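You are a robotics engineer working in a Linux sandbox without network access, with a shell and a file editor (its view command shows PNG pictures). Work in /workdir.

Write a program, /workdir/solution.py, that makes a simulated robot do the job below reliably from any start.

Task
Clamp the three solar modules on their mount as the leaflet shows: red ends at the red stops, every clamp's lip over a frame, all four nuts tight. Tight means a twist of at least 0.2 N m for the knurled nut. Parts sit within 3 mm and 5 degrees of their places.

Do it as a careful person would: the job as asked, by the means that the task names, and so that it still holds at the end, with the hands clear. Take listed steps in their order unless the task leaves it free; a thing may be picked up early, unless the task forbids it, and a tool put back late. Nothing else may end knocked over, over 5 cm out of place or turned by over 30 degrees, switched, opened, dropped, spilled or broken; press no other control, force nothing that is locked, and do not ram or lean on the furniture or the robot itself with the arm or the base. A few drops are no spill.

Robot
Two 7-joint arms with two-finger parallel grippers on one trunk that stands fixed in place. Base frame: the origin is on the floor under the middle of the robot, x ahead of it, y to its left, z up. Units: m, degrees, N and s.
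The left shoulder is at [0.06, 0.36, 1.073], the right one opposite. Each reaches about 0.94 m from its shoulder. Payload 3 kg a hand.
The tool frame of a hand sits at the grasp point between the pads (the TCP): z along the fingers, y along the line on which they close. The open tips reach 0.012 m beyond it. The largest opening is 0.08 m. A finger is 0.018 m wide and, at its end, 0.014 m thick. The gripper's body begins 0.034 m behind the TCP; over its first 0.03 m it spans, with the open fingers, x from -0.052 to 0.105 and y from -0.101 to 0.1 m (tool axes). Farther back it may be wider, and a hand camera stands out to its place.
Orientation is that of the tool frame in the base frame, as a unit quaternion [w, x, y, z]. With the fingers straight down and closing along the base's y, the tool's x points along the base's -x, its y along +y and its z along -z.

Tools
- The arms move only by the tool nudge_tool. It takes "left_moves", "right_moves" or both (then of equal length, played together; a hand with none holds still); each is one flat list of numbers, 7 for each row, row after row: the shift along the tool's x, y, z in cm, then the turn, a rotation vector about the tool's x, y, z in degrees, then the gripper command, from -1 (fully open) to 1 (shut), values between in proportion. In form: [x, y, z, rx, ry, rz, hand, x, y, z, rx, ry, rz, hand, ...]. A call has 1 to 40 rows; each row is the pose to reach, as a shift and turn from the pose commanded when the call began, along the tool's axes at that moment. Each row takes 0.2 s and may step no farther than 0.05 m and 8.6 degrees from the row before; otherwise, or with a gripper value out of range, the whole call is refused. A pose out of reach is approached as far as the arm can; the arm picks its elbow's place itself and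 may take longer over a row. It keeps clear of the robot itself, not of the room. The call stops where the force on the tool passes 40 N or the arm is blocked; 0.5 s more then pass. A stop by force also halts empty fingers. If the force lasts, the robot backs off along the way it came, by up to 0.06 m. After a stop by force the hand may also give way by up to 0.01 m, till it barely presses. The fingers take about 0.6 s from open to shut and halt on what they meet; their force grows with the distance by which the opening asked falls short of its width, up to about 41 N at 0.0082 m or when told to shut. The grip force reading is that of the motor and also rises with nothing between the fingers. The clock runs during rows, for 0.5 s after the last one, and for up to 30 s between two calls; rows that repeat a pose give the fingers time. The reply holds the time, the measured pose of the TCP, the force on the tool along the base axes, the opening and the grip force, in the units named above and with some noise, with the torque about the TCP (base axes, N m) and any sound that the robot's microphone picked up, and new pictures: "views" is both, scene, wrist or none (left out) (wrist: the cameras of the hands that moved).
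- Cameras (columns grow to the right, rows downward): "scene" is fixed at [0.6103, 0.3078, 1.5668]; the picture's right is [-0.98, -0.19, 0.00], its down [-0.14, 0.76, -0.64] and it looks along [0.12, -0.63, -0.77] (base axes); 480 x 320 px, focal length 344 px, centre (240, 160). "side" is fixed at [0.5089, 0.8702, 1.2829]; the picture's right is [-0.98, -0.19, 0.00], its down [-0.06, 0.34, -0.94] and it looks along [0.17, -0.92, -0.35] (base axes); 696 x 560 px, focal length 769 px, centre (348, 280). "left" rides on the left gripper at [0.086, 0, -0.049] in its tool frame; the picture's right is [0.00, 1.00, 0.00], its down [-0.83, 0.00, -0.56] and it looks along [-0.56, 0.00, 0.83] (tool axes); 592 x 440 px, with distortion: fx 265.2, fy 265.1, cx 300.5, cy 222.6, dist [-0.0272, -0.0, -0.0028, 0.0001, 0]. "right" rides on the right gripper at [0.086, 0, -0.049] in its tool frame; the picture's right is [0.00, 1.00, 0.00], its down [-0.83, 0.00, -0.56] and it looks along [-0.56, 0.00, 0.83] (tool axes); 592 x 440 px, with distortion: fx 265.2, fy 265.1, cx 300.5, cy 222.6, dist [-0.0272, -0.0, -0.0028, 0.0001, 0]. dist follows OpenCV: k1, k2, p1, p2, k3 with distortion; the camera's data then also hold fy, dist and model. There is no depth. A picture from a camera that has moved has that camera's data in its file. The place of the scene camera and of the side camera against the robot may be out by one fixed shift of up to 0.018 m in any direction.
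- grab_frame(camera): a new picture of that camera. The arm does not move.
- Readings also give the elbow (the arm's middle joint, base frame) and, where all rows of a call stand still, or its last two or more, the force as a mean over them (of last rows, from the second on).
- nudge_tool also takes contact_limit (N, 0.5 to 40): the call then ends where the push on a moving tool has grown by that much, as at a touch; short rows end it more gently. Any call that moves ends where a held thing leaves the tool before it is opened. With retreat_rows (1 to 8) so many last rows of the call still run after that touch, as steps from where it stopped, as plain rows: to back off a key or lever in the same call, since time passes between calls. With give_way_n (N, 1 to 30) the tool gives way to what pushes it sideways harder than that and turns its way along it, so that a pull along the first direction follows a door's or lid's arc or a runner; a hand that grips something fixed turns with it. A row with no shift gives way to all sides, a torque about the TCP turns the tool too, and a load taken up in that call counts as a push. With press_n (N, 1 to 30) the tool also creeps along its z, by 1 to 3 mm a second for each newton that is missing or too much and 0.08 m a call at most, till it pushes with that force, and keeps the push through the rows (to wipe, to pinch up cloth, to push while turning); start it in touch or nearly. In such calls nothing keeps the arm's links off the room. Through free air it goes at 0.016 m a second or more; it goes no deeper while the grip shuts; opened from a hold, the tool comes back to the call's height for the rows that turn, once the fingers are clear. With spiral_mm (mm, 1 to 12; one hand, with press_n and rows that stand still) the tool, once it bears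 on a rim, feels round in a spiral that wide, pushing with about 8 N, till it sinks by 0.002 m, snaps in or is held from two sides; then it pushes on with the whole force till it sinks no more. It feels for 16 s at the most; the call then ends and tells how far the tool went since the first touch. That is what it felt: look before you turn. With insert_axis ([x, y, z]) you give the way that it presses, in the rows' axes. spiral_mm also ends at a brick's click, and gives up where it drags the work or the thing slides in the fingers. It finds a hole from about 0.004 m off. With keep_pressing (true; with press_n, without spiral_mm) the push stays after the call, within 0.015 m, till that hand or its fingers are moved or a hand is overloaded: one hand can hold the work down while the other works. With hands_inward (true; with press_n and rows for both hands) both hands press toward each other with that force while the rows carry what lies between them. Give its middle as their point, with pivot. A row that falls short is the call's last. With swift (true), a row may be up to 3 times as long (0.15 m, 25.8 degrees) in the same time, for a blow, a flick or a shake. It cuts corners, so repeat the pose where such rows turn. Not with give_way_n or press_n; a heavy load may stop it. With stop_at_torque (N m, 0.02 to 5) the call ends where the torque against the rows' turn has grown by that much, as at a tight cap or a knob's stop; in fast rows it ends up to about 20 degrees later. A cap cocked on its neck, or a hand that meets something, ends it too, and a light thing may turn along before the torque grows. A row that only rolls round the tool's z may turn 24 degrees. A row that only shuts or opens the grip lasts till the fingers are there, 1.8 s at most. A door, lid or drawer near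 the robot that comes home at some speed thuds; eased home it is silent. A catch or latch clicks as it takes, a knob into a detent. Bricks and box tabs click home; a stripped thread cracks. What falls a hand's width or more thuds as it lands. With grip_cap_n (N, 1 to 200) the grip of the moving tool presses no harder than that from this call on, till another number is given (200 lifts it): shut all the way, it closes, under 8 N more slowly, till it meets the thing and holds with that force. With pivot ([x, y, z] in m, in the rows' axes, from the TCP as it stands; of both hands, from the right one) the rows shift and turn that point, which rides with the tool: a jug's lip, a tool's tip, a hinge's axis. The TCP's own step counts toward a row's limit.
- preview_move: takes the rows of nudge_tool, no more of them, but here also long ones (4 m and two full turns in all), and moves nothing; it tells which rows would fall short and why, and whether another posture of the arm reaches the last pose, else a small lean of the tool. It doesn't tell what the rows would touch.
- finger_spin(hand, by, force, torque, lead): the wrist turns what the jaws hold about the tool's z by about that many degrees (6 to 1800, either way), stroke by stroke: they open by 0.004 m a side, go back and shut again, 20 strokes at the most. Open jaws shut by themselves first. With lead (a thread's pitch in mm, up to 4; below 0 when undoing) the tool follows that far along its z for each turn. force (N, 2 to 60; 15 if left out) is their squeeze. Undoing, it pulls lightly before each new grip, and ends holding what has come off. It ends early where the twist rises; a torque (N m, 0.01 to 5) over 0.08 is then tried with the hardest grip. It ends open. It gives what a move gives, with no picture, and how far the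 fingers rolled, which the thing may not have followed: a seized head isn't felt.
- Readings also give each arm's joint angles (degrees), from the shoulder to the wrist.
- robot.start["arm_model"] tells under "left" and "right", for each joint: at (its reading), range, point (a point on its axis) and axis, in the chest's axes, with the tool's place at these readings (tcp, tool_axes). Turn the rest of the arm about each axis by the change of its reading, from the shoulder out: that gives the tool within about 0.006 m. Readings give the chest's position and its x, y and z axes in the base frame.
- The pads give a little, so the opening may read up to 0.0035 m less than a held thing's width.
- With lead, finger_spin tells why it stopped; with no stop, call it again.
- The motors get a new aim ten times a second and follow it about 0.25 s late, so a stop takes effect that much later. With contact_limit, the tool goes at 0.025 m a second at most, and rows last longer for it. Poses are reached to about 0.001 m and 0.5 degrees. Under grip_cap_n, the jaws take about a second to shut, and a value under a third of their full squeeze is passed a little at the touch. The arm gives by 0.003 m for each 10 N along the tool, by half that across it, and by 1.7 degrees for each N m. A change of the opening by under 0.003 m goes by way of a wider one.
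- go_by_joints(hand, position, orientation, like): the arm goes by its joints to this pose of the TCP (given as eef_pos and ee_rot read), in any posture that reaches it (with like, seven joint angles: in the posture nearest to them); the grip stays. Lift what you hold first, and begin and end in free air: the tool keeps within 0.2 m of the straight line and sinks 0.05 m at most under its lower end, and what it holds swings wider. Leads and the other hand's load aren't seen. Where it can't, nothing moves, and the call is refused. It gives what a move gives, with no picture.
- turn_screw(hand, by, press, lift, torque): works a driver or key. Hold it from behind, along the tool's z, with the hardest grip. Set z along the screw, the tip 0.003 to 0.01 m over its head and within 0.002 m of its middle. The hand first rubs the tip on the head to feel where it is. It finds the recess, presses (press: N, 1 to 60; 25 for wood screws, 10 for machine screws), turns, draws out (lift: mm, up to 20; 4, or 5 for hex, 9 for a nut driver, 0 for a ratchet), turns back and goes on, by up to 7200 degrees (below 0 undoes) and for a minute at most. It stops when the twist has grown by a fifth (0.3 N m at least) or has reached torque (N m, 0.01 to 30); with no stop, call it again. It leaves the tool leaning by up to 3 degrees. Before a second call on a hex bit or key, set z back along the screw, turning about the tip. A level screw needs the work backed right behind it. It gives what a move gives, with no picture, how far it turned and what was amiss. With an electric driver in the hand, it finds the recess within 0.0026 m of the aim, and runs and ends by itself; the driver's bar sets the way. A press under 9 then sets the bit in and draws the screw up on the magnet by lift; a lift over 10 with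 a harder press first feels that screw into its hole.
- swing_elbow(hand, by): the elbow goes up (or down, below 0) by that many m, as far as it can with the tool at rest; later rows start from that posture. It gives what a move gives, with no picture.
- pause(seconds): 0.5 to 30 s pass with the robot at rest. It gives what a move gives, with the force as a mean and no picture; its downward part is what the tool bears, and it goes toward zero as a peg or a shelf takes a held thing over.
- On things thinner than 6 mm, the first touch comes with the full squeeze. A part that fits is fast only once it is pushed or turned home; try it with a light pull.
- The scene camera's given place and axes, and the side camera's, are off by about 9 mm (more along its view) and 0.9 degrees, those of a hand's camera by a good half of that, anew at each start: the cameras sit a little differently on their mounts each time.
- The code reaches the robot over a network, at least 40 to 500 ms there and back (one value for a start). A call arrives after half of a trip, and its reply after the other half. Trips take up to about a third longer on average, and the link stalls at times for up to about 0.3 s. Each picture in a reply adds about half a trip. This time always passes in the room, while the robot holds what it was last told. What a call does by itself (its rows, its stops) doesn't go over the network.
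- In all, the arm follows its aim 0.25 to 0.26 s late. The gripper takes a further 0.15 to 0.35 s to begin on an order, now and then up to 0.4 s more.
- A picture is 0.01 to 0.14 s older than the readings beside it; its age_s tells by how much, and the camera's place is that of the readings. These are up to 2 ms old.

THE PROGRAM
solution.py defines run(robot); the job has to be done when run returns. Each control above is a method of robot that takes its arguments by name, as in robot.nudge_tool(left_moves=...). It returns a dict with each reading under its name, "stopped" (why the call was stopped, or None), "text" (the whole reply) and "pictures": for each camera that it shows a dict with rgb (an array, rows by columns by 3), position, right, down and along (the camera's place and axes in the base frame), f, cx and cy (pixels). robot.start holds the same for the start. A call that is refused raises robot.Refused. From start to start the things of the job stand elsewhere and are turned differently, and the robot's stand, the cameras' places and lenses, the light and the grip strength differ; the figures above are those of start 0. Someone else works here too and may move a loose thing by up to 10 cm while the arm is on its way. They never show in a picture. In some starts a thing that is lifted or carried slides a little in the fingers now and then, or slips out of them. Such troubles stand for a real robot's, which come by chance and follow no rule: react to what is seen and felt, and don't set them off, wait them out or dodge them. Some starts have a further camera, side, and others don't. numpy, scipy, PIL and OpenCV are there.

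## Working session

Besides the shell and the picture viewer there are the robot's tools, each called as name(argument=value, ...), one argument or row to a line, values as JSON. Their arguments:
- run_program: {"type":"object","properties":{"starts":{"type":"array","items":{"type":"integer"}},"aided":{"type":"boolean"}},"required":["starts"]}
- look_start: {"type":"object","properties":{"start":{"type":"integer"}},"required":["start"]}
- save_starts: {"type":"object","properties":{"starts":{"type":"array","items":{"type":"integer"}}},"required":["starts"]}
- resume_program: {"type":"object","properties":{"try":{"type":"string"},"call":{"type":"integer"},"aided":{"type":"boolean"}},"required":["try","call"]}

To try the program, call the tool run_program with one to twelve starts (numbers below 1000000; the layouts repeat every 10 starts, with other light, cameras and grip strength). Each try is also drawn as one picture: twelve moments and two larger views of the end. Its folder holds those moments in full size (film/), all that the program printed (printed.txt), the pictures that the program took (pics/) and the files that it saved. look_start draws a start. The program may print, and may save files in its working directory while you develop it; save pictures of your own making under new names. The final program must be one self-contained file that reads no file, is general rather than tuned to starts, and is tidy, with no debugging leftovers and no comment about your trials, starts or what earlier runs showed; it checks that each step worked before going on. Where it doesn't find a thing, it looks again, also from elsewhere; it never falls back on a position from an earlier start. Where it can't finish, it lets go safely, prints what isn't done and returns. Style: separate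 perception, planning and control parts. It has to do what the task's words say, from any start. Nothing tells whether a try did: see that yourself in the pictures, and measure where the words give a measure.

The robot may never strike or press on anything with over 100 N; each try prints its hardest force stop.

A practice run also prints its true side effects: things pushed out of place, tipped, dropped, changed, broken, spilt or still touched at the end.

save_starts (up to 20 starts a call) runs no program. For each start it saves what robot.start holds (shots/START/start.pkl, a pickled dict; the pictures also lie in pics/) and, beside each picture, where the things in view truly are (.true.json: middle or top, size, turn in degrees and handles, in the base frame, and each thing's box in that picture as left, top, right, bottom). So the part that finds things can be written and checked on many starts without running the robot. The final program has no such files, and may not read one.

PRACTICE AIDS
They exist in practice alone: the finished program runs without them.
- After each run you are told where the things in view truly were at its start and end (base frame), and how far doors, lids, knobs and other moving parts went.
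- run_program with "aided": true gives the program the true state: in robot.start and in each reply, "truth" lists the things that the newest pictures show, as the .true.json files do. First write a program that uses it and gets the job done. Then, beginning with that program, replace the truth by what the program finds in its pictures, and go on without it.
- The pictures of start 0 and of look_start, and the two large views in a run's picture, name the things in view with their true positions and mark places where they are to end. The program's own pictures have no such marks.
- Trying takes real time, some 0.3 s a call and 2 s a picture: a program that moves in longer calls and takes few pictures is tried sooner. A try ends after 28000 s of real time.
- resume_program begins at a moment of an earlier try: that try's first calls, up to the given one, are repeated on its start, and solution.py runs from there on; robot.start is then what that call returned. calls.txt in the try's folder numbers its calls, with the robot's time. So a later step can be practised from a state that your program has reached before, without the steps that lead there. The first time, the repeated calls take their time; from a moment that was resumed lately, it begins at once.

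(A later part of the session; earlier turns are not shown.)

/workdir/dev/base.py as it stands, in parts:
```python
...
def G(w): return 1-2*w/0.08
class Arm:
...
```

```bash
cd /workdir; cat runs/011_start0/printed.txt | cut -c1-300
```

```text
   NUT [([0.79, -0.193, 0.796], 99.0, 0)]
regrip t 338.1 j7 -60.6 F [-1.9, -1.9, 0.9] M [0.01, 0.05, -0.01] 0.0235 41.5 {"right joints allow a turn about the tool's z of": '[200.0, -160.0]'}
tight 0.10 t 339.2 j7 -59.7 F [-0.2, 0.7, -0.1] M [-0.01, -0.03, -0.02] 0.0235 40.7 {"right joints allow a turn about the tool's z of": '[200.0, -160.0]', 'stopped in row 2 (right hand)': 'the torque grew by the amount asked; the commanded pose is n'}
   NUT [([0.79, -0.193, 0.796], 98.0, 0)]
regrip t 343.3 j7 -60.2 F [-0.9, 0.2, 1.7] M [0.04, 0.05, 0.04] 0.0234 40.8 {"right joints allow a turn about the tool's z of": '[200.0, -160.0]'}
tight 0.15 t 346.0 j7 -48.4 F [0.6, -0.2, 1.6] M [0.01, 0.08, -0.07] 0.0234 40.6 {"right joints allow a turn about the tool's z of": '[190.0, -170.0]', 'stopped in row 6 (right hand)': 'the torque grew by the amount asked; the commanded pose is n'}
   NUT [([0.79, -0.193, 0.796], 85.0, 0)]
regrip t 350.0 j7 -59.0 F [0.3, -0.9, 0.6] M [-0.03, -0.19, 0.01] 0.0238 41.0 {"right joints allow a turn about the tool's z of": '[200.0, -160.0]'}
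tight 0.20 t 353.8 j7 -39.2 F [1.8, 0.7, 0.8] M [0.02, 0.03, -0.07] 0.0235 41.3 {"right joints allow a turn about the tool's z of": '[180.0, -180.0]', 'stopped in row 8 (right hand)': 'the torque grew by the amount asked; the commanded pose is n'}
   NUT [([0.79, -0.193, 0.796], 71.0, 0)]
regrip t 357.6 j7 -58.4 F [1.5, -0.2, -0.7] M [-0.04, -0.2, 0.07] 0.0238 40.8 {"right joints allow a turn about the tool's z of": '[200.0, -160.0]'}
tight 0.25 t 362.5 j7 -37.1 F [-1.0, 0.9, 0.5] M [0.05, -0.05, -0.1] 0.0238 41.5 {"right joints allow a turn about the tool's z of": '[170.0, -190.0]', 'stopped in row 9 (right hand)': 'the torque grew by the amount asked; the commanded pose is n'}
   NUT [([0.79, -0.193, 0.796], 47.0, 0)]
regrip t 366.1 j7 -58.2 F [1.1, 0.1, 0.1] M [-0.01, -0.2, 0.08] 0.0241 40.8 {"right joints allow a turn about the tool's z of": '[200.0, -160.0]'}
tight 0.30 t 368.7 j7 -42.3 F [1.3, 0.6, -0.2] M [0.03, 0.15, -0.12] 0.0233 40.7 {"right joints allow a turn about the tool's z of": '[180.0, -180.0]', 'stopped in row 7 (right hand)': 'the torque grew by the amount asked; the commanded pose is n'}
   NUT [([0.79, -0.193, 0.796], 46.0, 0)]
regrip t 372.6 j7 -58.8 F [-1.7, -0.5, 0.6] M [0.02, -0.14, 0.0] 0.0239 40.9 {"right joints allow a turn about the tool's z of": '[200.0, -160.0]'}
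tight 0.40 t 376.8 j7 -33.6 F [-1.8, 0.2, 0.9] M [-0.04, 0.07, -0.08] 0.0235 40.8 {"right joints allow a turn about the tool's z of": '[170.0, -190.0]', 'stopped in row 10 (right hand)': 'the torque grew by the amount asked; the commanded pose is n'}
   NUT [([0.79, -0.193, 0.796], 38.0, 0)]
regrip t 380.6 j7 -58.3 F [-4.3, -2.7, 1.4] M [0.01, 0.15, 0.12] 0.0237 41.0 {"right joints allow a turn about the tool's z of": '[200.0, -160.0]'}
tight 0.60 t 389.1 j7 23.9 F [-0.3, -0.3, 0.8] M [-0.02, -0.02, 0.13] 0.0241 41.1 {"right joints allow a turn about the tool's z of": '[110.0, -250.0]'}
   NUT [([0.79, -0.192, 0.796], 24.0, 0)]
regrip t 394.4 j7 -89.5 F [-2.4, -1.5, 1.7] M [-0.08, 0.2, 0.01] 0.0241 40.8 {"right joints allow a turn about the tool's z of": '[230.0, -130.0]'}
fast t 396.9 j7 75.2 F [0.1, 1.3, 0.4] M [-0.05, 0.1, 0.24] 0.0242 40.6 {"right joints allow a turn about the tool's z of": '[50.0, -310.0]'}
   NUT [([0.79, -0.193, 0.796], 20.0, 0)]
ight_joint angles: [23.8, 56.9, -15.5, 71.9, 15.9, 53.3, 94.4]
right_elbow: [0.3531, -0.2577, 1.1816]
chest position: [0.0001, -0.0002, 1.0729]
chest axes: [[1.0, 0.0, 0.0], [0.0, 1.0, 0.0], [0.0, 0.0, 1.0]]
fingers rolled: 17.0
strokes: 2
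stopped: the twist at the wrist rose to the torque asked for
   NUT [([0.79, -0.193, 0.796], 19.0, 0)]
```

```bash
cd /workdir
cat dev/base.py > solution.py; cat >> solution.py <<'E'
def raw(a,rows,tag,**kw):
    a.last=a.r.nudge_tool(right_moves=[float(x) for r in rows for x in r],**kw)
    L=a.last
    print(tag,'t',L['clock'],'j7',L['right_joint angles'][6],'Mz',L['right_moment'],L['right_opening'],L['right_finger_force'],(L['stopped'] or '')[:50],[(t['yaw']) for t in L.get('truth') or [] if t['name']=='knurled nut' and t['centre'][2]>0.77] if L['pictures'] else '')
def run(robot):
    a=Arm(robot,'right',1)
    op,cl=G(0.033),G(0.0225)
    raw(a,[[0,0,0,0,0,0,op]]*2+[[0,0,0,0,0,-20*i,op] for i in range(1,3)]+[[0,0,0,0,0,-40,1]]*6,'regrip',grip_cap_n=20)
    for cap,n in ((20,14),(30,10),(200,14)):
        for k in range(n):
            raw(a,[[0,0,0,0,0,3*i,1] for i in range(1,3)],'cap%d'%cap,grip_cap_n=cap,**({'views':'wrist'} if k%2 else {}))
E
```

```text
(no output)
```

resume_program(
  try="010_start0",
  call=195,
  aided=true,
)

```text
start 0: the program ran to its end; ended at 388 s after 39 calls; force stops 0; side effects: mr nut0 is still touched; picture: runs/012_start0/film.png
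truly, at the start (base frame, m): solar module middle [0.726, 0.013, 0.747], turned 99.0 degrees; solar module middle [0.845, -0.468, 0.747], turned -91.0 degrees; solar module middle [0.724, -0.609, 0.747], turned -108.0 degrees; end clamp middle [0.557, -0.025, 0.749], turned 45.0 degrees; mid clamp middle [0.577, -0.217, 0.747], turned -155.0 degrees; mid clamp middle [0.667, -0.156, 0.747], turned -158.0 degrees; end clamp middle [0.636, -0.306, 0.749], turned 123.0 degrees; knurled nut middle [0.641, -0.22, 0.748], turned 105.0 degrees; knurled nut middle [0.664, -0.444, 0.748], turned 22.0 degrees; knurled nut middle [0.754, -0.301, 0.748], turned 36.0 degrees; knurled nut middle [0.556, -0.475, 0.748], turned -130.0 degrees
truly, at the end (base frame, m): solar module middle [0.79, -0.231, 0.777], turned 90.0 degrees; solar module middle [0.79, -0.155, 0.777], turned -90.0 degrees; solar module middle [0.79, -0.306, 0.777], turned -90.0 degrees; end clamp middle [0.79, -0.122, 0.779], turned -90.0 degrees; mid clamp middle [0.789, -0.192, 0.78], turned -94.0 degrees; mid clamp middle [0.79, -0.268, 0.78], turned 87.0 degrees; end clamp middle [0.789, -0.339, 0.792], turned 90.0 degrees; knurled nut middle [0.79, -0.193, 0.796], turned 27.0 degrees; knurled nut middle [0.664, -0.444, 0.748], turned 22.0 degrees; knurled nut middle [0.579, -0.38, 0.748], turned 36.0 degrees; knurled nut middle [0.556, -0.475, 0.748], turned -130.0 degrees; leaflet middle [1.015, -0.137, 0.873], turned -104.0 degrees
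regrip t 339.8 j7 -100.2 Mz [-0.02, 0.06, -0.06] 0.0243 19.8  
cap20 t 341.0 j7 -94.8 Mz [0.04, -0.05, -0.02] 0.0242 18.4  
cap20 t 342.1 j7 -89.4 Mz [0.03, -0.01, 0.15] 0.0238 17.4  [96.0]
cap20 t 343.4 j7 -83.8 Mz [0.01, -0.1, 0.05] 0.0237 17.2  
cap20 t 344.8 j7 -78.4 Mz [0.0, 0.09, 0.03] 0.0237 17.4  [84.0]
cap20 t 346.1 j7 -72.9 Mz [0.0, -0.02, 0.07] 0.0237 17.3  
cap20 t 347.3 j7 -67.5 Mz [0.03, -0.02, 0.2] 0.0237 17.4  [74.0]
cap20 t 348.6 j7 -62.1 Mz [0.0, 0.01, 0.13] 0.0237 17.1  
cap20 t 349.8 j7 -56.5 Mz [-0.04, 0.04, 0.13] 0.0237 17.0  [62.0]
cap20 t 351.1 j7 -51.0 Mz [0.04, -0.03, 0.19] 0.0238 17.6  
cap20 t 352.3 j7 -45.5 Mz [-0.01, -0.03, 0.16] 0.0243 19.1  [57.0]
cap20 t 353.6 j7 -39.9 Mz [0.06, 0.07, 0.08] 0.0245 20.0  
cap20 t 354.8 j7 -34.3 Mz [0.03, 0.1, 0.04] 0.0244 19.6  [56.0]
cap20 t 356.1 j7 -28.9 Mz [0.01, -0.02, -0.04] 0.0238 17.8  
cap20 t 357.2 j7 -23.6 Mz [-0.12, -0.02, 0.18] 0.0237 17.5  [56.0]
cap30 t 358.6 j7 -18.1 Mz [-0.03, 0.01, 0.27] 0.0236 24.5  
cap30 t 359.8 j7 -12.5 Mz [-0.01, 0.01, 0.23] 0.0237 24.5  [49.0]
cap30 t 361.1 j7 -7.1 Mz [0.0, -0.01, 0.17] 0.0244 25.9  
cap30 t 362.3 j7 -1.6 Mz [-0.01, 0.01, 0.11] 0.0244 25.8  [48.0]
cap30 t 363.6 j7 3.8 Mz [-0.02, -0.02, 0.1] 0.024 25.5  
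cap30 t 364.8 j7 9.4 Mz [-0.01, 0.02, 0.13] 0.0239 24.4  [48.0]
cap30 t 366.1 j7 14.5 Mz [0.04, -0.05, 0.24] 0.0238 24.6  
cap30 t 367.3 j7 20.2 Mz [0.03, -0.04, 0.2] 0.024 25.9  [46.0]
cap30 t 368.6 j7 25.7 Mz [0.02, -0.01, 0.11] 0.0241 26.3  
cap30 t 369.8 j7 31.4 Mz [-0.03, 0.02, 0.09] 0.024 26.1  [46.0]
cap200 t 371.1 j7 36.8 Mz [0.03, 0.03, 0.1] 0.0235 39.2  
cap200 t 372.3 j7 42.1 Mz [0.04, 0.06, 0.24] 0.0237 38.5  [44.0]
cap200 t 373.6 j7 47.4 Mz [0.04, -0.13, 0.25] 0.0237 38.7  
cap200 t 374.8 j7 53.0 Mz [0.03, -0.01, 0.39] 0.0236 39.1  [35.0]
cap200 t 376.1 j7 58.3 Mz [0.07, -0.16, 0.34] 0.0236 39.2  
cap200 t 377.3 j7 63.9 Mz [0.04, -0.06, 0.29] 0.0239 39.8  [29.0]
cap200 t 378.6 j7 69.6 Mz [-0.01, 0.14, 0.23] 0.0238 40.8  
cap200 t 379.8 j7 75.2 Mz [0.03, -0.02, 0.11] 0.0238 40.0  [29.0]
cap200 t 381.1 j7 80.7 Mz [0.04, -0.06, 0.11] 0.0235 39.1  
cap200 t 382.4 j7 86.0 Mz [-0.08, 0.02, 0.33] 0.0237 39.1  [28.0]
cap200 t 383.7 j7 91.2 Mz [0.02, -0.26, 0.3] 0.0237 40.3  
cap200 t 384.9 j7 96.9 Mz [0.01, 0.06, 0.31] 0.0239 40.6  [27.0]
cap200 t 386.2 j7 102.6 Mz [-0.01, 0.18, 0.07] 0.024 39.9  
cap200 t 387.4 j7 108.2 Mz [0.04, 0.06, 0.07] 0.0236 39.1  [27.0]
```

```bash
cd /workdir; cat runs/012_start0/printed.txt | cut -c1-300
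```

```text
regrip t 339.8 j7 -100.2 Mz [-0.02, 0.06, -0.06] 0.0243 19.8  
cap20 t 341.0 j7 -94.8 Mz [0.04, -0.05, -0.02] 0.0242 18.4  
cap20 t 342.1 j7 -89.4 Mz [0.03, -0.01, 0.15] 0.0238 17.4  [96.0]
cap20 t 343.4 j7 -83.8 Mz [0.01, -0.1, 0.05] 0.0237 17.2  
cap20 t 344.8 j7 -78.4 Mz [0.0, 0.09, 0.03] 0.0237 17.4  [84.0]
cap20 t 346.1 j7 -72.9 Mz [0.0, -0.02, 0.07] 0.0237 17.3  
cap20 t 347.3 j7 -67.5 Mz [0.03, -0.02, 0.2] 0.0237 17.4  [74.0]
cap20 t 348.6 j7 -62.1 Mz [0.0, 0.01, 0.13] 0.0237 17.1  
cap20 t 349.8 j7 -56.5 Mz [-0.04, 0.04, 0.13] 0.0237 17.0  [62.0]
cap20 t 351.1 j7 -51.0 Mz [0.04, -0.03, 0.19] 0.0238 17.6  
cap20 t 352.3 j7 -45.5 Mz [-0.01, -0.03, 0.16] 0.0243 19.1  [57.0]
cap20 t 353.6 j7 -39.9 Mz [0.06, 0.07, 0.08] 0.0245 20.0  
cap20 t 354.8 j7 -34.3 Mz [0.03, 0.1, 0.04] 0.0244 19.6  [56.0]
cap20 t 356.1 j7 -28.9 Mz [0.01, -0.02, -0.04] 0.0238 17.8  
cap20 t 357.2 j7 -23.6 Mz [-0.12, -0.02, 0.18] 0.0237 17.5  [56.0]
cap30 t 358.6 j7 -18.1 Mz [-0.03, 0.01, 0.27] 0.0236 24.5  
cap30 t 359.8 j7 -12.5 Mz [-0.01, 0.01, 0.23] 0.0237 24.5  [49.0]
cap30 t 361.1 j7 -7.1 Mz [0.0, -0.01, 0.17] 0.0244 25.9  
cap30 t 362.3 j7 -1.6 Mz [-0.01, 0.01, 0.11] 0.0244 25.8  [48.0]
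cap30 t 363.6 j7 3.8 Mz [-0.02, -0.02, 0.1] 0.024 25.5  
cap30 t 364.8 j7 9.4 Mz [-0.01, 0.02, 0.13] 0.0239 24.4  [48.0]
cap30 t 366.1 j7 14.5 Mz [0.04, -0.05, 0.24] 0.0238 24.6  
cap30 t 367.3 j7 20.2 Mz [0.03, -0.04, 0.2] 0.024 25.9  [46.0]
cap30 t 368.6 j7 25.7 Mz [0.02, -0.01, 0.11] 0.0241 26.3  
cap30 t 369.8 j7 31.4 Mz [-0.03, 0.02, 0.09] 0.024 26.1  [46.0]
cap200 t 371.1 j7 36.8 Mz [0.03, 0.03, 0.1] 0.0235 39.2  
cap200 t 372.3 j7 42.1 Mz [0.04, 0.06, 0.24] 0.0237 38.5  [44.0]
cap200 t 373.6 j7 47.4 Mz [0.04, -0.13, 0.25] 0.0237 38.7  
cap200 t 374.8 j7 53.0 Mz [0.03, -0.01, 0.39] 0.0236 39.1  [35.0]
cap200 t 376.1 j7 58.3 Mz [0.07, -0.16, 0.34] 0.0236 39.2  
cap200 t 377.3 j7 63.9 Mz [0.04, -0.06, 0.29] 0.0239 39.8  [29.0]
cap200 t 378.6 j7 69.6 Mz [-0.01, 0.14, 0.23] 0.0238 40.8  
cap200 t 379.8 j7 75.2 Mz [0.03, -0.02, 0.11] 0.0238 40.0  [29.0]
cap200 t 381.1 j7 80.7 Mz [0.04, -0.06, 0.11] 0.0235 39.1  
cap200 t 382.4 j7 86.0 Mz [-0.08, 0.02, 0.33] 0.0237 39.1  [28.0]
cap200 t 383.7 j7 91.2 Mz [0.02, -0.26, 0.3] 0.0237 40.3  
cap200 t 384.9 j7 96.9 Mz [0.01, 0.06, 0.31] 0.0239 40.6  [27.0]
cap200 t 386.2 j7 102.6 Mz [-0.01, 0.18, 0.07] 0.024 39.9  
cap200 t 387.4 j7 108.2 Mz [0.04, 0.06, 0.07] 0.0236 39.1  [27.0]
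```

```bash
cd /workdir; cat > dev/collect.py <<'E'
import numpy as np, cv2, pickle
from scipy.spatial.transform import Rotation as Rot
DOWN=np.diag([-1.,1.,-1.])
def Rz(d): return Rot.from_euler('z',d,degrees=True).as_matrix()
def Ry(d): return Rot.from_euler('y',d,degrees=True).as_matrix()
def q2R(q): return Rot.from_quat([q[1],q[2],q[3],q[0]]).as_matrix()
def G(w): return 1-2*w/0.08
SH={'left':np.array([0.06,0.36,1.073]),'right':np.array([0.06,-0.36,1.073])}
def wrist(side,p,R):
    f=p-0.207*R[:,2]-SH[side]; a=f@R[:,2]; b=np.sqrt(f@f-a*a)
    return np.hypot(a,b-0.088)
LOG=[]
class Arm:
    def __init__(s,robot,side):
        s.r=robot;s.side=side;s.last=robot.start
        s.p=np.array(s.last[side+'_eef_pos']);s.R=q2R(s.last[side+'_ee_rot']);s.g=-1
    def rows(s,p,R,g=None,n=None):
        if g is not None: s.g=g
        d=s.R.T@(p-s.p);rv=Rot.from_matrix(s.R.T@R).as_rotvec(degrees=True)
        n=n or int(max(1,np.ceil(np.linalg.norm(d)/0.045),np.ceil(np.linalg.norm(rv)/8)))
        rows=[]
        for i in list(range(1,n+1))+[n]: rows+=list(d*100*i/n)+list(rv*i/n)+[s.g]
        s.p,s.R=np.array(p),R
        return [float(x) for x in rows]
    def go(s,p,R,tag=None,g=None):
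        p=np.array(p,float)
        s.last=L=s.r.nudge_tool(**{s.side+'_moves':s.rows(p,R,g)},**({'views':'wrist'} if tag else {}))
        mp=np.array(L[s.side+'_eef_pos'])
        print(tag,np.round(mp,3),np.round((mp-p)*1000,1),'w %.3f'%wrist(s.side,p,R),L[s.side+'_joint angles'],L['clock'],L['stopped'],[k for k in L if 'reach' in k])
        if L['stopped']: s.p,s.R=mp,q2R(L[s.side+'_ee_rot'])
        if tag: LOG.append(dict(tag=tag,side=s.side,pic=L['pictures'][s.side],truth=L.get('truth'),read={k:v for k,v in L.items() if k not in('pictures','truth')}))
    def view(s,target,az,pitch,d,tag):
        R=Rz(az)@Ry(34-pitch)@DOWN
        along=R@np.array([-0.56,0,0.83])
        s.go(np.array(target)-d*along-R@np.array([0.086,0,-0.049]),R,tag)
def run(robot):
    r=Arm(robot,'right');l=Arm(robot,'left')
    truth=robot.start['truth']
    pl,pr=np.array([0.42,0.33,1.10]),np.array([0.60,-0.27,1.02])
    l.last=r.last=robot.nudge_tool(left_moves=l.rows(pl,DOWN,n=10),right_moves=r.rows(pr,DOWN,n=10))
    My=-0.2
    r.go(pr,DOWN,'over')
    r.view((0.66,My-0.26,0.74),-10,20,0.26,'nr')
    r.view((0.81,My-0.27,0.74),-10,28,0.26,'fr')
    r.view((0.79,My,0.77),65,34,0.21,'mr')
    r.view((0.79,My,0.77),0,26,0.19,'mc')
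    r.view((0.79,My,0.77),-65,34,0.21,'ml')
    r.view((0.66,My,0.74),0,15,0.24,'nm')
    r.view((0.66,My+0.22,0.74),15,22,0.26,'nl')
    r.view((0.81,My+0.23,0.74),25,42,0.27,'fl')
    r.view((0.79,My,0.77),0,55,0.22,'mlow')
    rng=np.random.default_rng(int(abs(robot.start['left_eef_pos'][0])*1e4))
    todo=[]
    for name,n in (('solar module',2),('mid clamp',2),('end clamp',2),('knurled nut',2)):
        c=[t for t in truth if t['name']==name and wrist('right',np.array(t['centre'])+[0,0,0.06],DOWN)<0.715 and t['centre'][1]>-0.54 and t['centre'][1]<0.08]
        todo+=[c[i] for i in rng.permutation(len(c))[:n]]
    todo.sort(key=lambda t:-t['centre'][1])
    for t in todo:
        yaw=t['yaw']+(90 if t['name']=='solar module' else 0)
        yaw=(yaw+70)%180-70 if t['name']!='knurled nut' else rng.uniform(-20,50)
        R=Rz(yaw)@DOWN
        p=np.array([t['centre'][0],t['centre'][1],0.825])
        if t['name']=='solar module': p=p+R[:,0]*0.022
        if abs(Rot.from_matrix(r.R.T@R).magnitude())>2.9: r.go(r.p,Rz(20)@DOWN)
        r.go(p,R,'close '+t['name'],g=G(0.075 if t['name']=='solar module' else 0.046))
    r.go([0.6,-0.3,0.95],DOWN); r.go([0.45,-0.42,1.05],DOWN)
    l.view((0.76,My+0.06,0.77),-40,44,0.25,'L1')
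    l.view((0.76,My+0.10,0.77),-90,40,0.25,'L2')
    l.view((0.80,My+0.22,0.74),-10,40,0.26,'L3')
    pickle.dump(dict(log=LOG,truth=truth,start={k:v for k,v in robot.start.items()}),open('log.pkl','wb'))
E
cp dev/collect.py solution.py
```

```text
(no output)
```

run_program(
  starts=[0,1,8],
  aided=true,
)

```text
start 0: the program ran to its end; ended at 59 s after 24 calls; force stops 0; side effects: none; picture: runs/013_start0/film.png
truly, at the start (base frame, m): solar module middle [0.726, 0.013, 0.747], turned 99.0 degrees; solar module middle [0.845, -0.468, 0.747], turned -91.0 degrees; solar module middle [0.724, -0.609, 0.747], turned -108.0 degrees; end clamp middle [0.557, -0.025, 0.749], turned 45.0 degrees; mid clamp middle [0.577, -0.217, 0.747], turned -155.0 degrees; mid clamp middle [0.667, -0.156, 0.747], turned -158.0 degrees; end clamp middle [0.636, -0.306, 0.749], turned 123.0 degrees; knurled nut middle [0.641, -0.22, 0.748], turned 105.0 degrees; knurled nut middle [0.664, -0.444, 0.748], turned 22.0 degrees; knurled nut middle [0.754, -0.301, 0.748], turned 36.0 degrees; knurled nut middle [0.556, -0.475, 0.748], turned -130.0 degrees
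truly, at the end (base frame, m): solar module middle [0.726, 0.013, 0.747], turned 99.0 degrees; solar module middle [0.845, -0.468, 0.747], turned -91.0 degrees; solar module middle [0.724, -0.609, 0.747], turned -108.0 degrees; end clamp middle [0.557, -0.025, 0.749], turned 45.0 degrees; mid clamp middle [0.577, -0.217, 0.747], turned -155.0 degrees; mid clamp middle [0.667, -0.156, 0.747], turned -158.0 degrees; end clamp middle [0.636, -0.306, 0.749], turned 123.0 degrees; knurled nut middle [0.641, -0.22, 0.748], turned 105.0 degrees; knurled nut middle [0.664, -0.444, 0.748], turned 22.0 degrees; knurled nut middle [0.754, -0.301, 0.748], turned 36.0 degrees; knurled nut middle [0.556, -0.475, 0.748], turned -130.0 degrees; leaflet middle [1.015, -0.137, 0.873], turned -104.0 degrees
 122.5, -1.1, 54.4, 10.3] 4.2 None []
nr [ 0.643 -0.458  0.916] [ 0.6 -0.6 -0.6] w 0.559 [-15.7, 25.4, 6.8, 105.1, -2.9, 63.5, 2.4] 6.5 None []
fr [ 0.767 -0.462  0.912] [-2.   0.7  0.2] w 0.653 [-12.6, 42.8, 6.0, 77.6, -4.4, 65.8, 4.1] 8.3 None []
mr [ 0.776 -0.229  0.897] [-0.2 -0.1  1.8] w 0.641 [-6.0, 45.3, 22.0, 80.1, -18.4, 58.3, -45.3] 11.4 None []
mc [ 0.785 -0.2    0.881] [ 0.1 -0.3  0.2] w 0.684 [5.6, 54.1, 10.6, 62.7, -7.2, 71.9, 15.3] 14.3 None []
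ml [ 0.776 -0.171  0.896] [-0.4  0.3  0.4] w 0.654 [15.6, 45.4, -1.1, 76.6, 0.9, 57.9, 79.3] 17.3 None []
nm [ 0.663 -0.2    0.898] [-0.3  0.   0.2] w 0.608 [2.0, 35.6, 14.1, 92.1, -3.6, 71.5, 16.4] 20.2 None []
nl [0.636 0.014 0.918] [-0.8  0.3  2.3] w 0.646 [18.4, 42.1, 18.6, 79.4, -9.0, 71.8, 22.2] 22.3 None []
fl [ 0.729 -0.009  0.906] [-0.2 -1.3  1.5] w 0.641 [15.2, 44.4, 16.5, 81.0, -15.8, 48.6, 11.2] 24.2 None []
mlow [ 0.707 -0.2    0.884] [ 0.  -0.2  2.2] w 0.513 [9.0, 28.5, 4.0, 115.5, -21.9, 16.5, 32.0] 26.5 None []
close solar module [0.703 0.011 0.827] [-1.5  1.8  1.9] w 0.656 [20.4, 53.0, 13.4, 75.2, -13.5, 53.5, 27.6] 28.6 None []
close end clamp [ 0.556 -0.025  0.826] [-1.5  0.1  0.5] w 0.513 [12.5, 32.0, 21.5, 115.9, -19.8, 35.6, 2.3] 30.8 None []
close mid clamp [ 0.668 -0.159  0.826] [ 1.5 -2.8  1. ] w 0.554 [3.2, 36.6, 16.0, 106.1, -15.3, 39.2, 6.2] 32.8 None []
close mid clamp [ 0.576 -0.219  0.826] [-0.5 -2.   0.5] w 0.450 [-3.6, 23.5, 17.6, 129.8, -14.1, 28.5, 0.3] 34.5 None []
close knurled nut [ 0.752 -0.304  0.826] [-2.1 -2.6  0.8] w 0.610 [-3.4, 43.8, 9.5, 91.7, -9.4, 45.3, 9.0] 36.6 None []
close end clamp [ 0.637 -0.305  0.827] [0.6 1.1 2. ] w 0.492 [6.8, 27.3, -1.3, 120.8, 1.3, 32.0, 61.8] 39.4 None []
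close solar module [ 0.821 -0.469  0.824] [-2.2 -1.7 -1.5] w 0.684 [-13.2, 58.8, 8.0, 64.0, -8.1, 57.6, -3.6] 42.0 None []
close knurled nut [ 0.557 -0.478  0.826] [ 1.1 -2.9  0.9] w 0.423 [-31.0, 20.3, 16.2, 134.8, -12.5, 26.1, -42.2] 45.1 None []
None [ 0.598 -0.301  0.95 ] [-1.7 -0.7  0.1] w 0.463 [-13.6, 8.7, 20.1, 127.4, -4.6, 44.7, 9.4] 48.0 None []
None [ 0.45  -0.42   1.051] [-0.2 -0.1  1. ] w 0.358 [-21.6, -26.1, 12.4, 147.8, 6.1, 58.0, -13.9] 49.9 None []
L1 [ 0.7   -0.087  0.918] [1.3 1.4 1.4] w 0.658 [40.1, 46.6, -7.4, 74.2, 8.2, 49.9, -9.2] 53.5 None []
L2 [ 0.76  -0.029  0.923] [-0.5  0.5  1.1] w 0.705 [26.2, 58.2, 3.3, 50.5, 2.9, 68.5, -63.0] 56.0 None []
L3 [0.724 0.034 0.9  ] [-0.1  0.2  0.4] w 0.633 [38.4, 42.9, -15.3, 83.6, 11.4, 49.4, 10.7] 59.1 None []

start 1: the program ran to its end; ended at 58 s after 22 calls; force stops 0; side effects: none; picture: runs/013_start1/film.png
truly, at the start (base frame, m): solar module middle [0.818, -0.027, 0.747], turned 83.0 degrees; solar module middle [0.712, -0.447, 0.747], turned -91.0 degrees; solar module middle [0.75, -0.585, 0.747], turned -29.0 degrees; end clamp middle [0.866, 0.063, 0.749], turned 44.0 degrees; mid clamp middle [0.639, -0.12, 0.747], turned 79.0 degrees; mid clamp middle [0.561, -0.015, 0.747], turned -179.0 degrees; end clamp middle [0.561, -0.284, 0.749], turned -124.0 degrees; knurled nut middle [0.674, -0.248, 0.748], turned -12.0 degrees; knurled nut middle [0.625, -0.325, 0.748], turned 16.0 degrees; knurled nut middle [0.608, -0.439, 0.748], turned 51.0 degrees; knurled nut middle [0.577, -0.509, 0.748], turned 42.0 degrees
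truly, at the end (base frame, m): solar module middle [0.818, -0.027, 0.747], turned 83.0 degrees; solar module middle [0.712, -0.447, 0.747], turned -91.0 degrees; solar module middle [0.75, -0.585, 0.747], turned -29.0 degrees; end clamp middle [0.866, 0.063, 0.749], turned 44.0 degrees; mid clamp middle [0.639, -0.12, 0.747], turned 79.0 degrees; mid clamp middle [0.561, -0.015, 0.747], turned -179.0 degrees; end clamp middle [0.561, -0.284, 0.749], turned -124.0 degrees; knurled nut middle [0.674, -0.248, 0.748], turned -12.0 degrees; knurled nut middle [0.625, -0.325, 0.748], turned 16.0 degrees; knurled nut middle [0.608, -0.439, 0.748], turned 51.0 degrees; knurled nut middle [0.577, -0.509, 0.748], turned 42.0 degrees; leaflet middle [1.043, -0.251, 0.873], turned -98.0 degrees
over [ 0.6  -0.27  1.02] [ 0.5  0.3 -0.1] w 0.485 [-2.8, 3.3, 12.4, 122.5, -0.9, 54.3, 10.1] 4.3 None []
nr [ 0.644 -0.458  0.914] [ 1.6 -0.9 -2.3] w 0.559 [-12.2, 25.6, 3.0, 104.8, -1.4, 63.5, 1.6] 6.5 None []
fr [ 0.766 -0.461  0.911] [-3.3  1.3 -1.3] w 0.653 [-10.3, 42.6, 2.8, 77.9, -1.9, 65.7, 2.9] 8.4 None []
mr [ 0.777 -0.231  0.895] [ 0.6 -2.8  0.1] w 0.641 [-3.1, 44.5, 17.7, 80.6, -14.7, 57.2, -47.5] 11.6 None []
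mc [ 0.786 -0.2    0.881] [0.6 0.4 0.5] w 0.684 [8.0, 53.5, 6.6, 63.2, -3.9, 71.1, 13.9] 14.7 None []
ml [ 0.777 -0.172  0.896] [-0.  -0.1  0.3] w 0.654 [17.0, 45.6, -3.1, 76.3, 2.8, 58.1, 78.2] 17.8 None []
nm [ 0.663 -0.2    0.898] [-0.1  0.5  0.3] w 0.608 [5.4, 35.3, 10.0, 91.9, -1.1, 71.7, 14.8] 20.9 None []
nl [0.639 0.015 0.915] [ 2.1  1.4 -0.3] w 0.646 [21.3, 42.3, 14.8, 78.6, -6.8, 71.6, 21.0] 23.4 None []
fl [ 0.735 -0.008  0.905] [ 5.3 -0.1  0.3] w 0.641 [17.7, 45.2, 13.3, 79.1, -12.7, 49.1, 9.1] 25.3 None []
mlow [ 0.706 -0.201  0.881] [-1.5 -0.8 -0.3] w 0.513 [13.5, 28.4, -0.3, 116.1, -16.3, 15.5, 28.2] 27.6 None []
close mid clamp [ 0.56  -0.01   0.824] [-1.4  5.  -1.2] w 0.522 [24.4, 32.0, 10.7, 113.7, -10.2, 35.1, 40.7] 30.1 None []
close mid clamp [ 0.639 -0.121  0.825] [ 0.  -1.2 -0.1] w 0.540 [-0.2, 36.3, 23.5, 109.2, -22.0, 38.9, -42.5] 33.3 None []
close knurled nut [ 0.674 -0.249  0.825] [-0.4 -1.1  0.4] w 0.538 [2.3, 33.4, 8.1, 110.6, -7.3, 36.5, 9.8] 36.6 None []
close end clamp [ 0.561 -0.283  0.824] [-0.2  1.3 -1. ] w 0.421 [-11.1, 20.4, 18.2, 135.3, -14.6, 26.1, -36.8] 39.2 None []
close knurled nut [ 0.625 -0.325  0.825] [ 0.  -0.4 -0.1] w 0.480 [-5.7, 26.3, 8.8, 123.6, -7.5, 30.6, -4.4] 41.6 None []
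close solar module [ 0.69  -0.448  0.826] [ 0.1 -1.9  0.5] w 0.549 [-12.1, 34.9, 4.2, 107.3, -3.6, 38.1, -4.6] 43.8 None []
None [ 0.597 -0.3    0.952] [-3.4 -0.1  2.4] w 0.463 [-2.8, 7.8, 9.3, 127.7, -2.1, 44.6, 8.0] 46.1 None []
None [ 0.447 -0.42   1.055] [-2.6  0.5  4.8] w 0.358 [-11.1, -26.4, 2.3, 148.0, 1.2, 58.3, -9.7] 48.4 None []
L1 [ 0.7   -0.088  0.916] [ 1.4  0.2 -1. ] w 0.658 [36.8, 46.7, -2.7, 74.0, 3.6, 49.6, -7.0] 52.0 None []
L2 [ 0.759 -0.029  0.92 ] [-0.7  1.  -1.7] w 0.705 [24.0, 58.3, 7.7, 51.0, -1.4, 68.0, -61.8] 54.7 None []
L3 [0.724 0.033 0.9  ] [-0.2 -0.3  0.5] w 0.633 [33.5, 42.0, -8.9, 84.1, 5.6, 48.5, 13.9] 58.1 None []

start 8: the program ran to its end; ended at 58 s after 23 calls; force stops 0; side effects: none; picture: runs/013_start8/film.png
truly, at the start (base frame, m): solar module middle [0.863, 0.066, 0.747], turned 35.0 degrees; solar module middle [0.776, -0.393, 0.747], turned -85.0 degrees; solar module middle [0.848, -0.48, 0.747], turned -87.0 degrees; end clamp middle [0.673, 0.13, 0.749], turned -65.0 degrees; mid clamp middle [0.683, 0.005, 0.747], turned 106.0 degrees; mid clamp middle [0.654, -0.111, 0.747], turned 100.0 degrees; end clamp middle [0.58, -0.154, 0.749], turned 156.0 degrees; knurled nut middle [0.645, -0.185, 0.748], turned 148.0 degrees; knurled nut middle [0.755, -0.2, 0.748], turned -135.0 degrees; knurled nut middle [0.684, -0.267, 0.748], turned -118.0 degrees; knurled nut middle [0.632, -0.26, 0.748], turned -4.0 degrees
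truly, at the end (base frame, m): solar module middle [0.863, 0.066, 0.747], turned 35.0 degrees; solar module middle [0.776, -0.393, 0.747], turned -85.0 degrees; solar module middle [0.848, -0.48, 0.747], turned -87.0 degrees; end clamp middle [0.673, 0.13, 0.749], turned -65.0 degrees; mid clamp middle [0.683, 0.005, 0.747], turned 106.0 degrees; mid clamp middle [0.654, -0.111, 0.747], turned 100.0 degrees; end clamp middle [0.58, -0.154, 0.749], turned 156.0 degrees; knurled nut middle [0.645, -0.185, 0.748], turned 148.0 degrees; knurled nut middle [0.755, -0.2, 0.748], turned -135.0 degrees; knurled nut middle [0.684, -0.267, 0.748], turned -118.0 degrees; knurled nut middle [0.632, -0.26, 0.748], turned -4.0 degrees; leaflet middle [1.074, -0.124, 0.873], turned -90.0 degrees
over [ 0.6  -0.27  1.02] [-0.5 -0.4 -0.5] w 0.485 [2.0, 3.1, 7.5, 122.7, -0.5, 54.2, 9.8] 4.1 None []
nr [ 0.642 -0.457  0.917] [-1.2  0.1  0.3] w 0.559 [-8.5, 24.9, -1.1, 105.5, 0.7, 63.4, -0.1] 6.3 None []
fr [ 0.769 -0.463  0.911] [-0.1  0.  -0.8] w 0.653 [-7.7, 43.3, -0.9, 76.6, 0.8, 66.3, 1.2] 8.0 None []
mr [ 0.776 -0.229  0.895] [-0.4 -0.5  0.1] w 0.641 [-0.5, 44.0, 14.4, 80.6, -12.0, 57.1, -48.7] 11.1 None []
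mc [ 0.785 -0.2    0.88 ] [ 0.3 -0.1 -0.3] w 0.684 [9.7, 53.6, 3.7, 63.0, -1.2, 71.3, 12.7] 14.0 None []
ml [ 0.776 -0.171  0.895] [-0.2 -0.   0.1] w 0.654 [20.5, 45.8, -7.9, 76.3, 6.6, 58.3, 76.6] 16.9 None []
nm [ 0.663 -0.199  0.898] [-0.4  0.9 -0.2] w 0.608 [9.5, 34.8, 5.1, 92.1, 1.6, 71.3, 13.2] 19.8 None []
nl [0.638 0.014 0.915] [ 0.7  0.  -0.4] w 0.646 [24.1, 41.5, 10.6, 79.2, -3.5, 71.2, 19.5] 22.0 None []
fl [ 0.73  -0.008  0.904] [ 0.3 -0.7 -0.5] w 0.641 [20.7, 44.0, 9.3, 80.7, -9.1, 48.2, 7.7] 23.7 None []
mlow [ 0.707 -0.2    0.881] [-0.2 -0.2 -0.3] w 0.513 [17.4, 28.7, -4.0, 115.9, -12.0, 15.5, 25.4] 25.9 None []
close mid clamp [0.684 0.005 0.826] [ 0.7 -0.4  0.5] w 0.635 [10.7, 51.8, 25.6, 81.8, -25.3, 52.2, -62.7] 30.0 None []
close mid clamp [ 0.654 -0.11   0.824] [-0.5  1.2 -0.8] w 0.558 [-1.9, 39.8, 26.5, 104.6, -25.0, 41.5, -61.7] 31.9 None []
close end clamp [ 0.58  -0.155  0.825] [-0.5 -0.7 -0.4] w 0.473 [17.6, 25.1, 3.7, 125.2, -2.8, 29.7, 47.4] 36.2 None []
close knurled nut [ 0.645 -0.186  0.825] [-0.1 -1.1  0.1] w 0.524 [9.0, 31.7, 7.6, 113.5, -6.9, 35.3, 18.6] 38.1 None []
close knurled nut [ 0.633 -0.261  0.825] [ 1.  -1.2  0.4] w 0.494 [0.6, 28.1, 8.9, 120.2, -8.1, 32.3, 0.8] 39.6 None []
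close solar module [ 0.754 -0.395  0.826] [-0.6 -0.5  0.6] w 0.608 [-7.3, 43.6, 5.1, 91.5, -4.9, 45.3, -5.3] 41.7 None []
close solar module [ 0.826 -0.482  0.825] [-0.3 -0.3  0.2] w 0.689 [-11.2, 60.3, 3.7, 60.7, -3.8, 59.1, -10.4] 43.6 None []
None [ 0.6   -0.3    0.951] [-0.5  0.3  1. ] w 0.463 [-1.7, 8.4, 8.1, 127.1, -1.7, 44.7, 7.3] 46.3 None []
None [ 0.451 -0.42   1.048] [ 0.8  0.3 -1.5] w 0.358 [-10.1, -25.4, 1.3, 148.1, 0.8, 57.0, -9.2] 48.2 None []
L1 [ 0.697 -0.089  0.918] [-1.2 -1.1  1.3] w 0.658 [35.9, 46.2, -1.3, 74.4, 2.6, 49.7, -6.5] 51.6 None []
L2 [ 0.76  -0.029  0.922] [0.5 0.6 0.3] w 0.705 [23.6, 59.1, 8.7, 49.5, -2.4, 69.1, -61.3] 54.2 None []
L3 [0.725 0.034 0.9  ] [0.7 0.4 0.7] w 0.633 [32.4, 41.9, -7.6, 84.0, 4.8, 48.4, 14.0] 57.3 None []
```

```bash
cd /workdir; ls runs; cat runs/013*/printed.txt | cut -c1-200
```

```text
002_start1
003_start0
004_start0
005_start0
006_start0
007_start0
008_start0
009_start0
010_start0
011_start0
012_start0
013_start0
013_start1
013_start8
over [ 0.6   -0.27   1.021] [0.  0.1 0.9] w 0.485 [-7.0, 3.1, 16.6, 122.5, -1.1, 54.4, 10.3] 4.2 None []
nr [ 0.643 -0.458  0.916] [ 0.6 -0.6 -0.6] w 0.559 [-15.7, 25.4, 6.8, 105.1, -2.9, 63.5, 2.4] 6.5 None []
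fr [ 0.767 -0.462  0.912] [-2.   0.7  0.2] w 0.653 [-12.6, 42.8, 6.0, 77.6, -4.4, 65.8, 4.1] 8.3 None []
mr [ 0.776 -0.229  0.897] [-0.2 -0.1  1.8] w 0.641 [-6.0, 45.3, 22.0, 80.1, -18.4, 58.3, -45.3] 11.4 None []
mc [ 0.785 -0.2    0.881] [ 0.1 -0.3  0.2] w 0.684 [5.6, 54.1, 10.6, 62.7, -7.2, 71.9, 15.3] 14.3 None []
ml [ 0.776 -0.171  0.896] [-0.4  0.3  0.4] w 0.654 [15.6, 45.4, -1.1, 76.6, 0.9, 57.9, 79.3] 17.3 None []
nm [ 0.663 -0.2    0.898] [-0.3  0.   0.2] w 0.608 [2.0, 35.6, 14.1, 92.1, -3.6, 71.5, 16.4] 20.2 None []
nl [0.636 0.014 0.918] [-0.8  0.3  2.3] w 0.646 [18.4, 42.1, 18.6, 79.4, -9.0, 71.8, 22.2] 22.3 None []
fl [ 0.729 -0.009  0.906] [-0.2 -1.3  1.5] w 0.641 [15.2, 44.4, 16.5, 81.0, -15.8, 48.6, 11.2] 24.2 None []
mlow [ 0.707 -0.2    0.884] [ 0.  -0.2  2.2] w 0.513 [9.0, 28.5, 4.0, 115.5, -21.9, 16.5, 32.0] 26.5 None []
close solar module [0.703 0.011 0.827] [-1.5  1.8  1.9] w 0.656 [20.4, 53.0, 13.4, 75.2, -13.5, 53.5, 27.6] 28.6 None []
close end clamp [ 0.556 -0.025  0.826] [-1.5  0.1  0.5] w 0.513 [12.5, 32.0, 21.5, 115.9, -19.8, 35.6, 2.3] 30.8 None []
close mid clamp [ 0.668 -0.159  0.826] [ 1.5 -2.8  1. ] w 0.554 [3.2, 36.6, 16.0, 106.1, -15.3, 39.2, 6.2] 32.8 None []
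close mid clamp [ 0.576 -0.219  0.826] [-0.5 -2.   0.5] w 0.450 [-3.6, 23.5, 17.6, 129.8, -14.1, 28.5, 0.3] 34.5 None []
close knurled nut [ 0.752 -0.304  0.826] [-2.1 -2.6  0.8] w 0.610 [-3.4, 43.8, 9.5, 91.7, -9.4, 45.3, 9.0] 36.6 None []
close end clamp [ 0.637 -0.305  0.827] [0.6 1.1 2. ] w 0.492 [6.8, 27.3, -1.3, 120.8, 1.3, 32.0, 61.8] 39.4 None []
close solar module [ 0.821 -0.469  0.824] [-2.2 -1.7 -1.5] w 0.684 [-13.2, 58.8, 8.0, 64.0, -8.1, 57.6, -3.6] 42.0 None []
close knurled nut [ 0.557 -0.478  0.826] [ 1.1 -2.9  0.9] w 0.423 [-31.0, 20.3, 16.2, 134.8, -12.5, 26.1, -42.2] 45.1 None []
None [ 0.598 -0.301  0.95 ] [-1.7 -0.7  0.1] w 0.463 [-13.6, 8.7, 20.1, 127.4, -4.6, 44.7, 9.4] 48.0 None []
None [ 0.45  -0.42   1.051] [-0.2 -0.1  1. ] w 0.358 [-21.6, -26.1, 12.4, 147.8, 6.1, 58.0, -13.9] 49.9 None []
L1 [ 0.7   -0.087  0.918] [1.3 1.4 1.4] w 0.658 [40.1, 46.6, -7.4, 74.2, 8.2, 49.9, -9.2] 53.5 None []
L2 [ 0.76  -0.029  0.923] [-0.5  0.5  1.1] w 0.705 [26.2, 58.2, 3.3, 50.5, 2.9, 68.5, -63.0] 56.0 None []
L3 [0.724 0.034 0.9  ] [-0.1  0.2  0.4] w 0.633 [38.4, 42.9, -15.3, 83.6, 11.4, 49.4, 10.7] 59.1 None []
over [ 0.6  -0.27  1.02] [ 0.5  0.3 -0.1] w 0.485 [-2.8, 3.3, 12.4, 122.5, -0.9, 54.3, 10.1] 4.3 None []
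nr [ 0.644 -0.458  0.914] [ 1.6 -0.9 -2.3] w 0.559 [-12.2, 25.6, 3.0, 104.8, -1.4, 63.5, 1.6] 6.5 None []
fr [ 0.766 -0.461  0.911] [-3.3  1.3 -1.3] w 0.653 [-10.3, 42.6, 2.8, 77.9, -1.9, 65.7, 2.9] 8.4 None []
mr [ 0.777 -0.231  0.895] [ 0.6 -2.8  0.1] w 0.641 [-3.1, 44.5, 17.7, 80.6, -14.7, 57.2, -47.5] 11.6 None []
mc [ 0.786 -0.2    0.881] [0.6 0.4 0.5] w 0.684 [8.0, 53.5, 6.6, 63.2, -3.9, 71.1, 13.9] 14.7 None []
ml [ 0.777 -0.172  0.896] [-0.  -0.1  0.3] w 0.654 [17.0, 45.6, -3.1, 76.3, 2.8, 58.1, 78.2] 17.8 None []
nm [ 0.663 -0.2    0.898] [-0.1  0.5  0.3] w 0.608 [5.4, 35.3, 10.0, 91.9, -1.1, 71.7, 14.8] 20.9 None []
nl [0.639 0.015 0.915] [ 2.1  1.4 -0.3] w 0.646 [21.3, 42.3, 14.8, 78.6, -6.8, 71.6, 21.0] 23.4 None []
fl [ 0.735 -0.008  0.905] [ 5.3 -0.1  0.3] w 0.641 [17.7, 45.2, 13.3, 79.1, -12.7, 49.1, 9.1] 25.3 None []
mlow [ 0.706 -0.201  0.881] [-1.5 -0.8 -0.3] w 0.513 [13.5, 28.4, -0.3, 116.1, -16.3, 15.5, 28.2] 27.6 None []
close mid clamp [ 0.56  -0.01   0.824] [-1.4  5.  -1.2] w 0.522 [24.4, 32.0, 10.7, 113.7, -10.2, 35.1, 40.7] 30.1 None []
close mid clamp [ 0.639 -0.121  0.825] [ 0.  -1.2 -0.1] w 0.540 [-0.2, 36.3, 23.5, 109.2, -22.0, 38.9, -42.5] 33.3 None []
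close knurled nut [ 0.674 -0.249  0.825] [-0.4 -1.1  0.4] w 0.538 [2.3, 33.4, 8.1, 110.6, -7.3, 36.5, 9.8] 36.6 None []
close end clamp [ 0.561 -0.283  0.824] [-0.2  1.3 -1. ] w 0.421 [-11.1, 20.4, 18.2, 135.3, -14.6, 26.1, -36.8] 39.2 None []
close knurled nut [ 0.625 -0.325  0.825] [ 0.  -0.4 -0.1] w 0.480 [-5.7, 26.3, 8.8, 123.6, -7.5, 30.6, -4.4] 41.6 None []
close solar module [ 0.69  -0.448  0.826] [ 0.1 -1.9  0.5] w 0.549 [-12.1, 34.9, 4.2, 107.3, -3.6, 38.1, -4.6] 43.8 None []
None [ 0.597 -0.3    0.952] [-3.4 -0.1  2.4] w 0.463 [-2.8, 7.8, 9.3, 127.7, -2.1, 44.6, 8.0] 46.1 None []
None [ 0.447 -0.42   1.055] [-2.6  0.5  4.8] w 0.358 [-11.1, -26.4, 2.3, 148.0, 1.2, 58.3, -9.7] 48.4 None []
L1 [ 0.7   -0.088  0.916] [ 1.4  0.2 -1. ] w 0.658 [36.8, 46.7, -2.7, 74.0, 3.6, 49.6, -7.0] 52.0 None []
L2 [ 0.759 -0.029  0.92 ] [-0.7  1.  -1.7] w 0.705 [24.0, 58.3, 7.7, 51.0, -1.4, 68.0, -61.8] 54.7 None []
L3 [0.724 0.033 0.9  ] [-0.2 -0.3  0.5] w 0.633 [33.5, 42.0, -8.9, 84.1, 5.6, 48.5, 13.9] 58.1 None []
over [ 0.6  -0.27  1.02] [-0.5 -0.4 -0.5] w 0.485 [2.0, 3.1, 7.5, 122.7, -0.5, 54.2, 9.8] 4.1 None []
nr [ 0.642 -0.457  0.917] [-1.2  0.1  0.3] w 0.559 [-8.5, 24.9, -1.1, 105.5, 0.7, 63.4, -0.1] 6.3 None []
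fr [ 0.769 -0.463  0.911] [-0.1  0.  -0.8] w 0.653 [-7.7, 43.3, -0.9, 76.6, 0.8, 66.3, 1.2] 8.0 None []
mr [ 0.776 -0.229  0.895] [-0.4 -0.5  0.1] w 0.641 [-0.5, 44.0, 14.4, 80.6, -12.0, 57.1, -48.7] 11.1 None []
mc [ 0.785 -0.2    0.88 ] [ 0.3 -0.1 -0.3] w 0.684 [9.7, 53.6, 3.7, 63.0, -1.2, 71.3, 12.7] 14.0 None []
ml [ 0.776 -0.171  0.895] [-0.2 -0.   0.1] w 0.654 [20.5, 45.8, -7.9, 76.3, 6.6, 58.3, 76.6] 16.9 None []
nm [ 0.663 -0.199  0.898] [-0.4  0.9 -0.2] w 0.608 [9.5, 34.8, 5.1, 92.1, 1.6, 71.3, 13.2] 19.8 None []
nl [0.638 0.014 0.915] [ 0.7  0.  -0.4] w 0.646 [24.1, 41.5, 10.6, 79.2, -3.5, 71.2, 19.5] 22.0 None []
fl [ 0.73  -0.008  0.904] [ 0.3 -0.7 -0.5] w 0.641 [20.7, 44.0, 9.3, 80.7, -9.1, 48.2, 7.7] 23.7 None []
mlow [ 0.707 -0.2    0.881] [-0.2 -0.2 -0.3] w 0.513 [17.4, 28.7, -4.0, 115.9, -12.0, 15.5, 25.4] 25.9 None []
close mid clamp [0.684 0.005 0.826] [ 0.7 -0.4  0.5] w 0.635 [10.7, 51.8, 25.6, 81.8, -25.3, 52.2, -62.7] 30.0 None []
close mid clamp [ 0.654 -0.11   0.824] [-0.5  1.2 -0.8] w 0.558 [-1.9, 39.8, 26.5, 104.6, -25.0, 41.5, -61.7] 31.9 None []
close end clamp [ 0.58  -0.155  0.825] [-0.5 -0.7 -0.4] w 0.473 [17.6, 25.1, 3.7, 125.2, -2.8, 29.7, 47.4] 36.2 None []
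close knurled nut [ 0.645 -0.186  0.825] [-0.1 -1.1  0.1] w 0.524 [9.0, 31.7, 7.6, 113.5, -6.9, 35.3, 18.6] 38.1 None []
close knurled nut [ 0.633 -0.261  0.825] [ 1.  -1.2  0.4] w 0.494 [0.6, 28.1, 8.9, 120.2, -8.1, 32.3, 0.8] 39.6 None []
close solar module [ 0.754 -0.395  0.826] [-0.6 -0.5  0.6] w 0.608 [-7.3, 43.6, 5.1, 91.5, -4.9, 45.3, -5.3] 41.7 None []
close solar module [ 0.826 -0.482  0.825] [-0.3 -0.3  0.2] w 0.689 [-11.2, 60.3, 3.7, 60.7, -3.8, 59.1, -10.4] 43.6 None []
None [ 0.6   -0.3    0.951] [-0.5  0.3  1. ] w 0.463 [-1.7, 8.4, 8.1, 127.1, -1.7, 44.7, 7.3] 46.3 None []
None [ 0.451 -0.42   1.048] [ 0.8  0.3 -1.5] w 0.358 [-10.1, -25.4, 1.3, 148.1, 0.8, 57.0, -9.2] 48.2 None []
L1 [ 0.697 -0.089  0.918] [-1.2 -1.1  1.3] w 0.658 [35.9, 46.2, -1.3, 74.4, 2.6, 49.7, -6.5] 51.6 None []
L2 [ 0.76  -0.029  0.922] [0.5 0.6 0.3] w 0.705 [23.6, 59.1, 8.7, 49.5, -2.4, 69.1, -61.3] 54.2 None []
L3 [0.725 0.034 0.9  ] [0.7 0.4 0.7] w 0.633 [32.4, 41.9, -7.6, 84.0, 4.8, 48.4, 14.0] 57.3 None []
```

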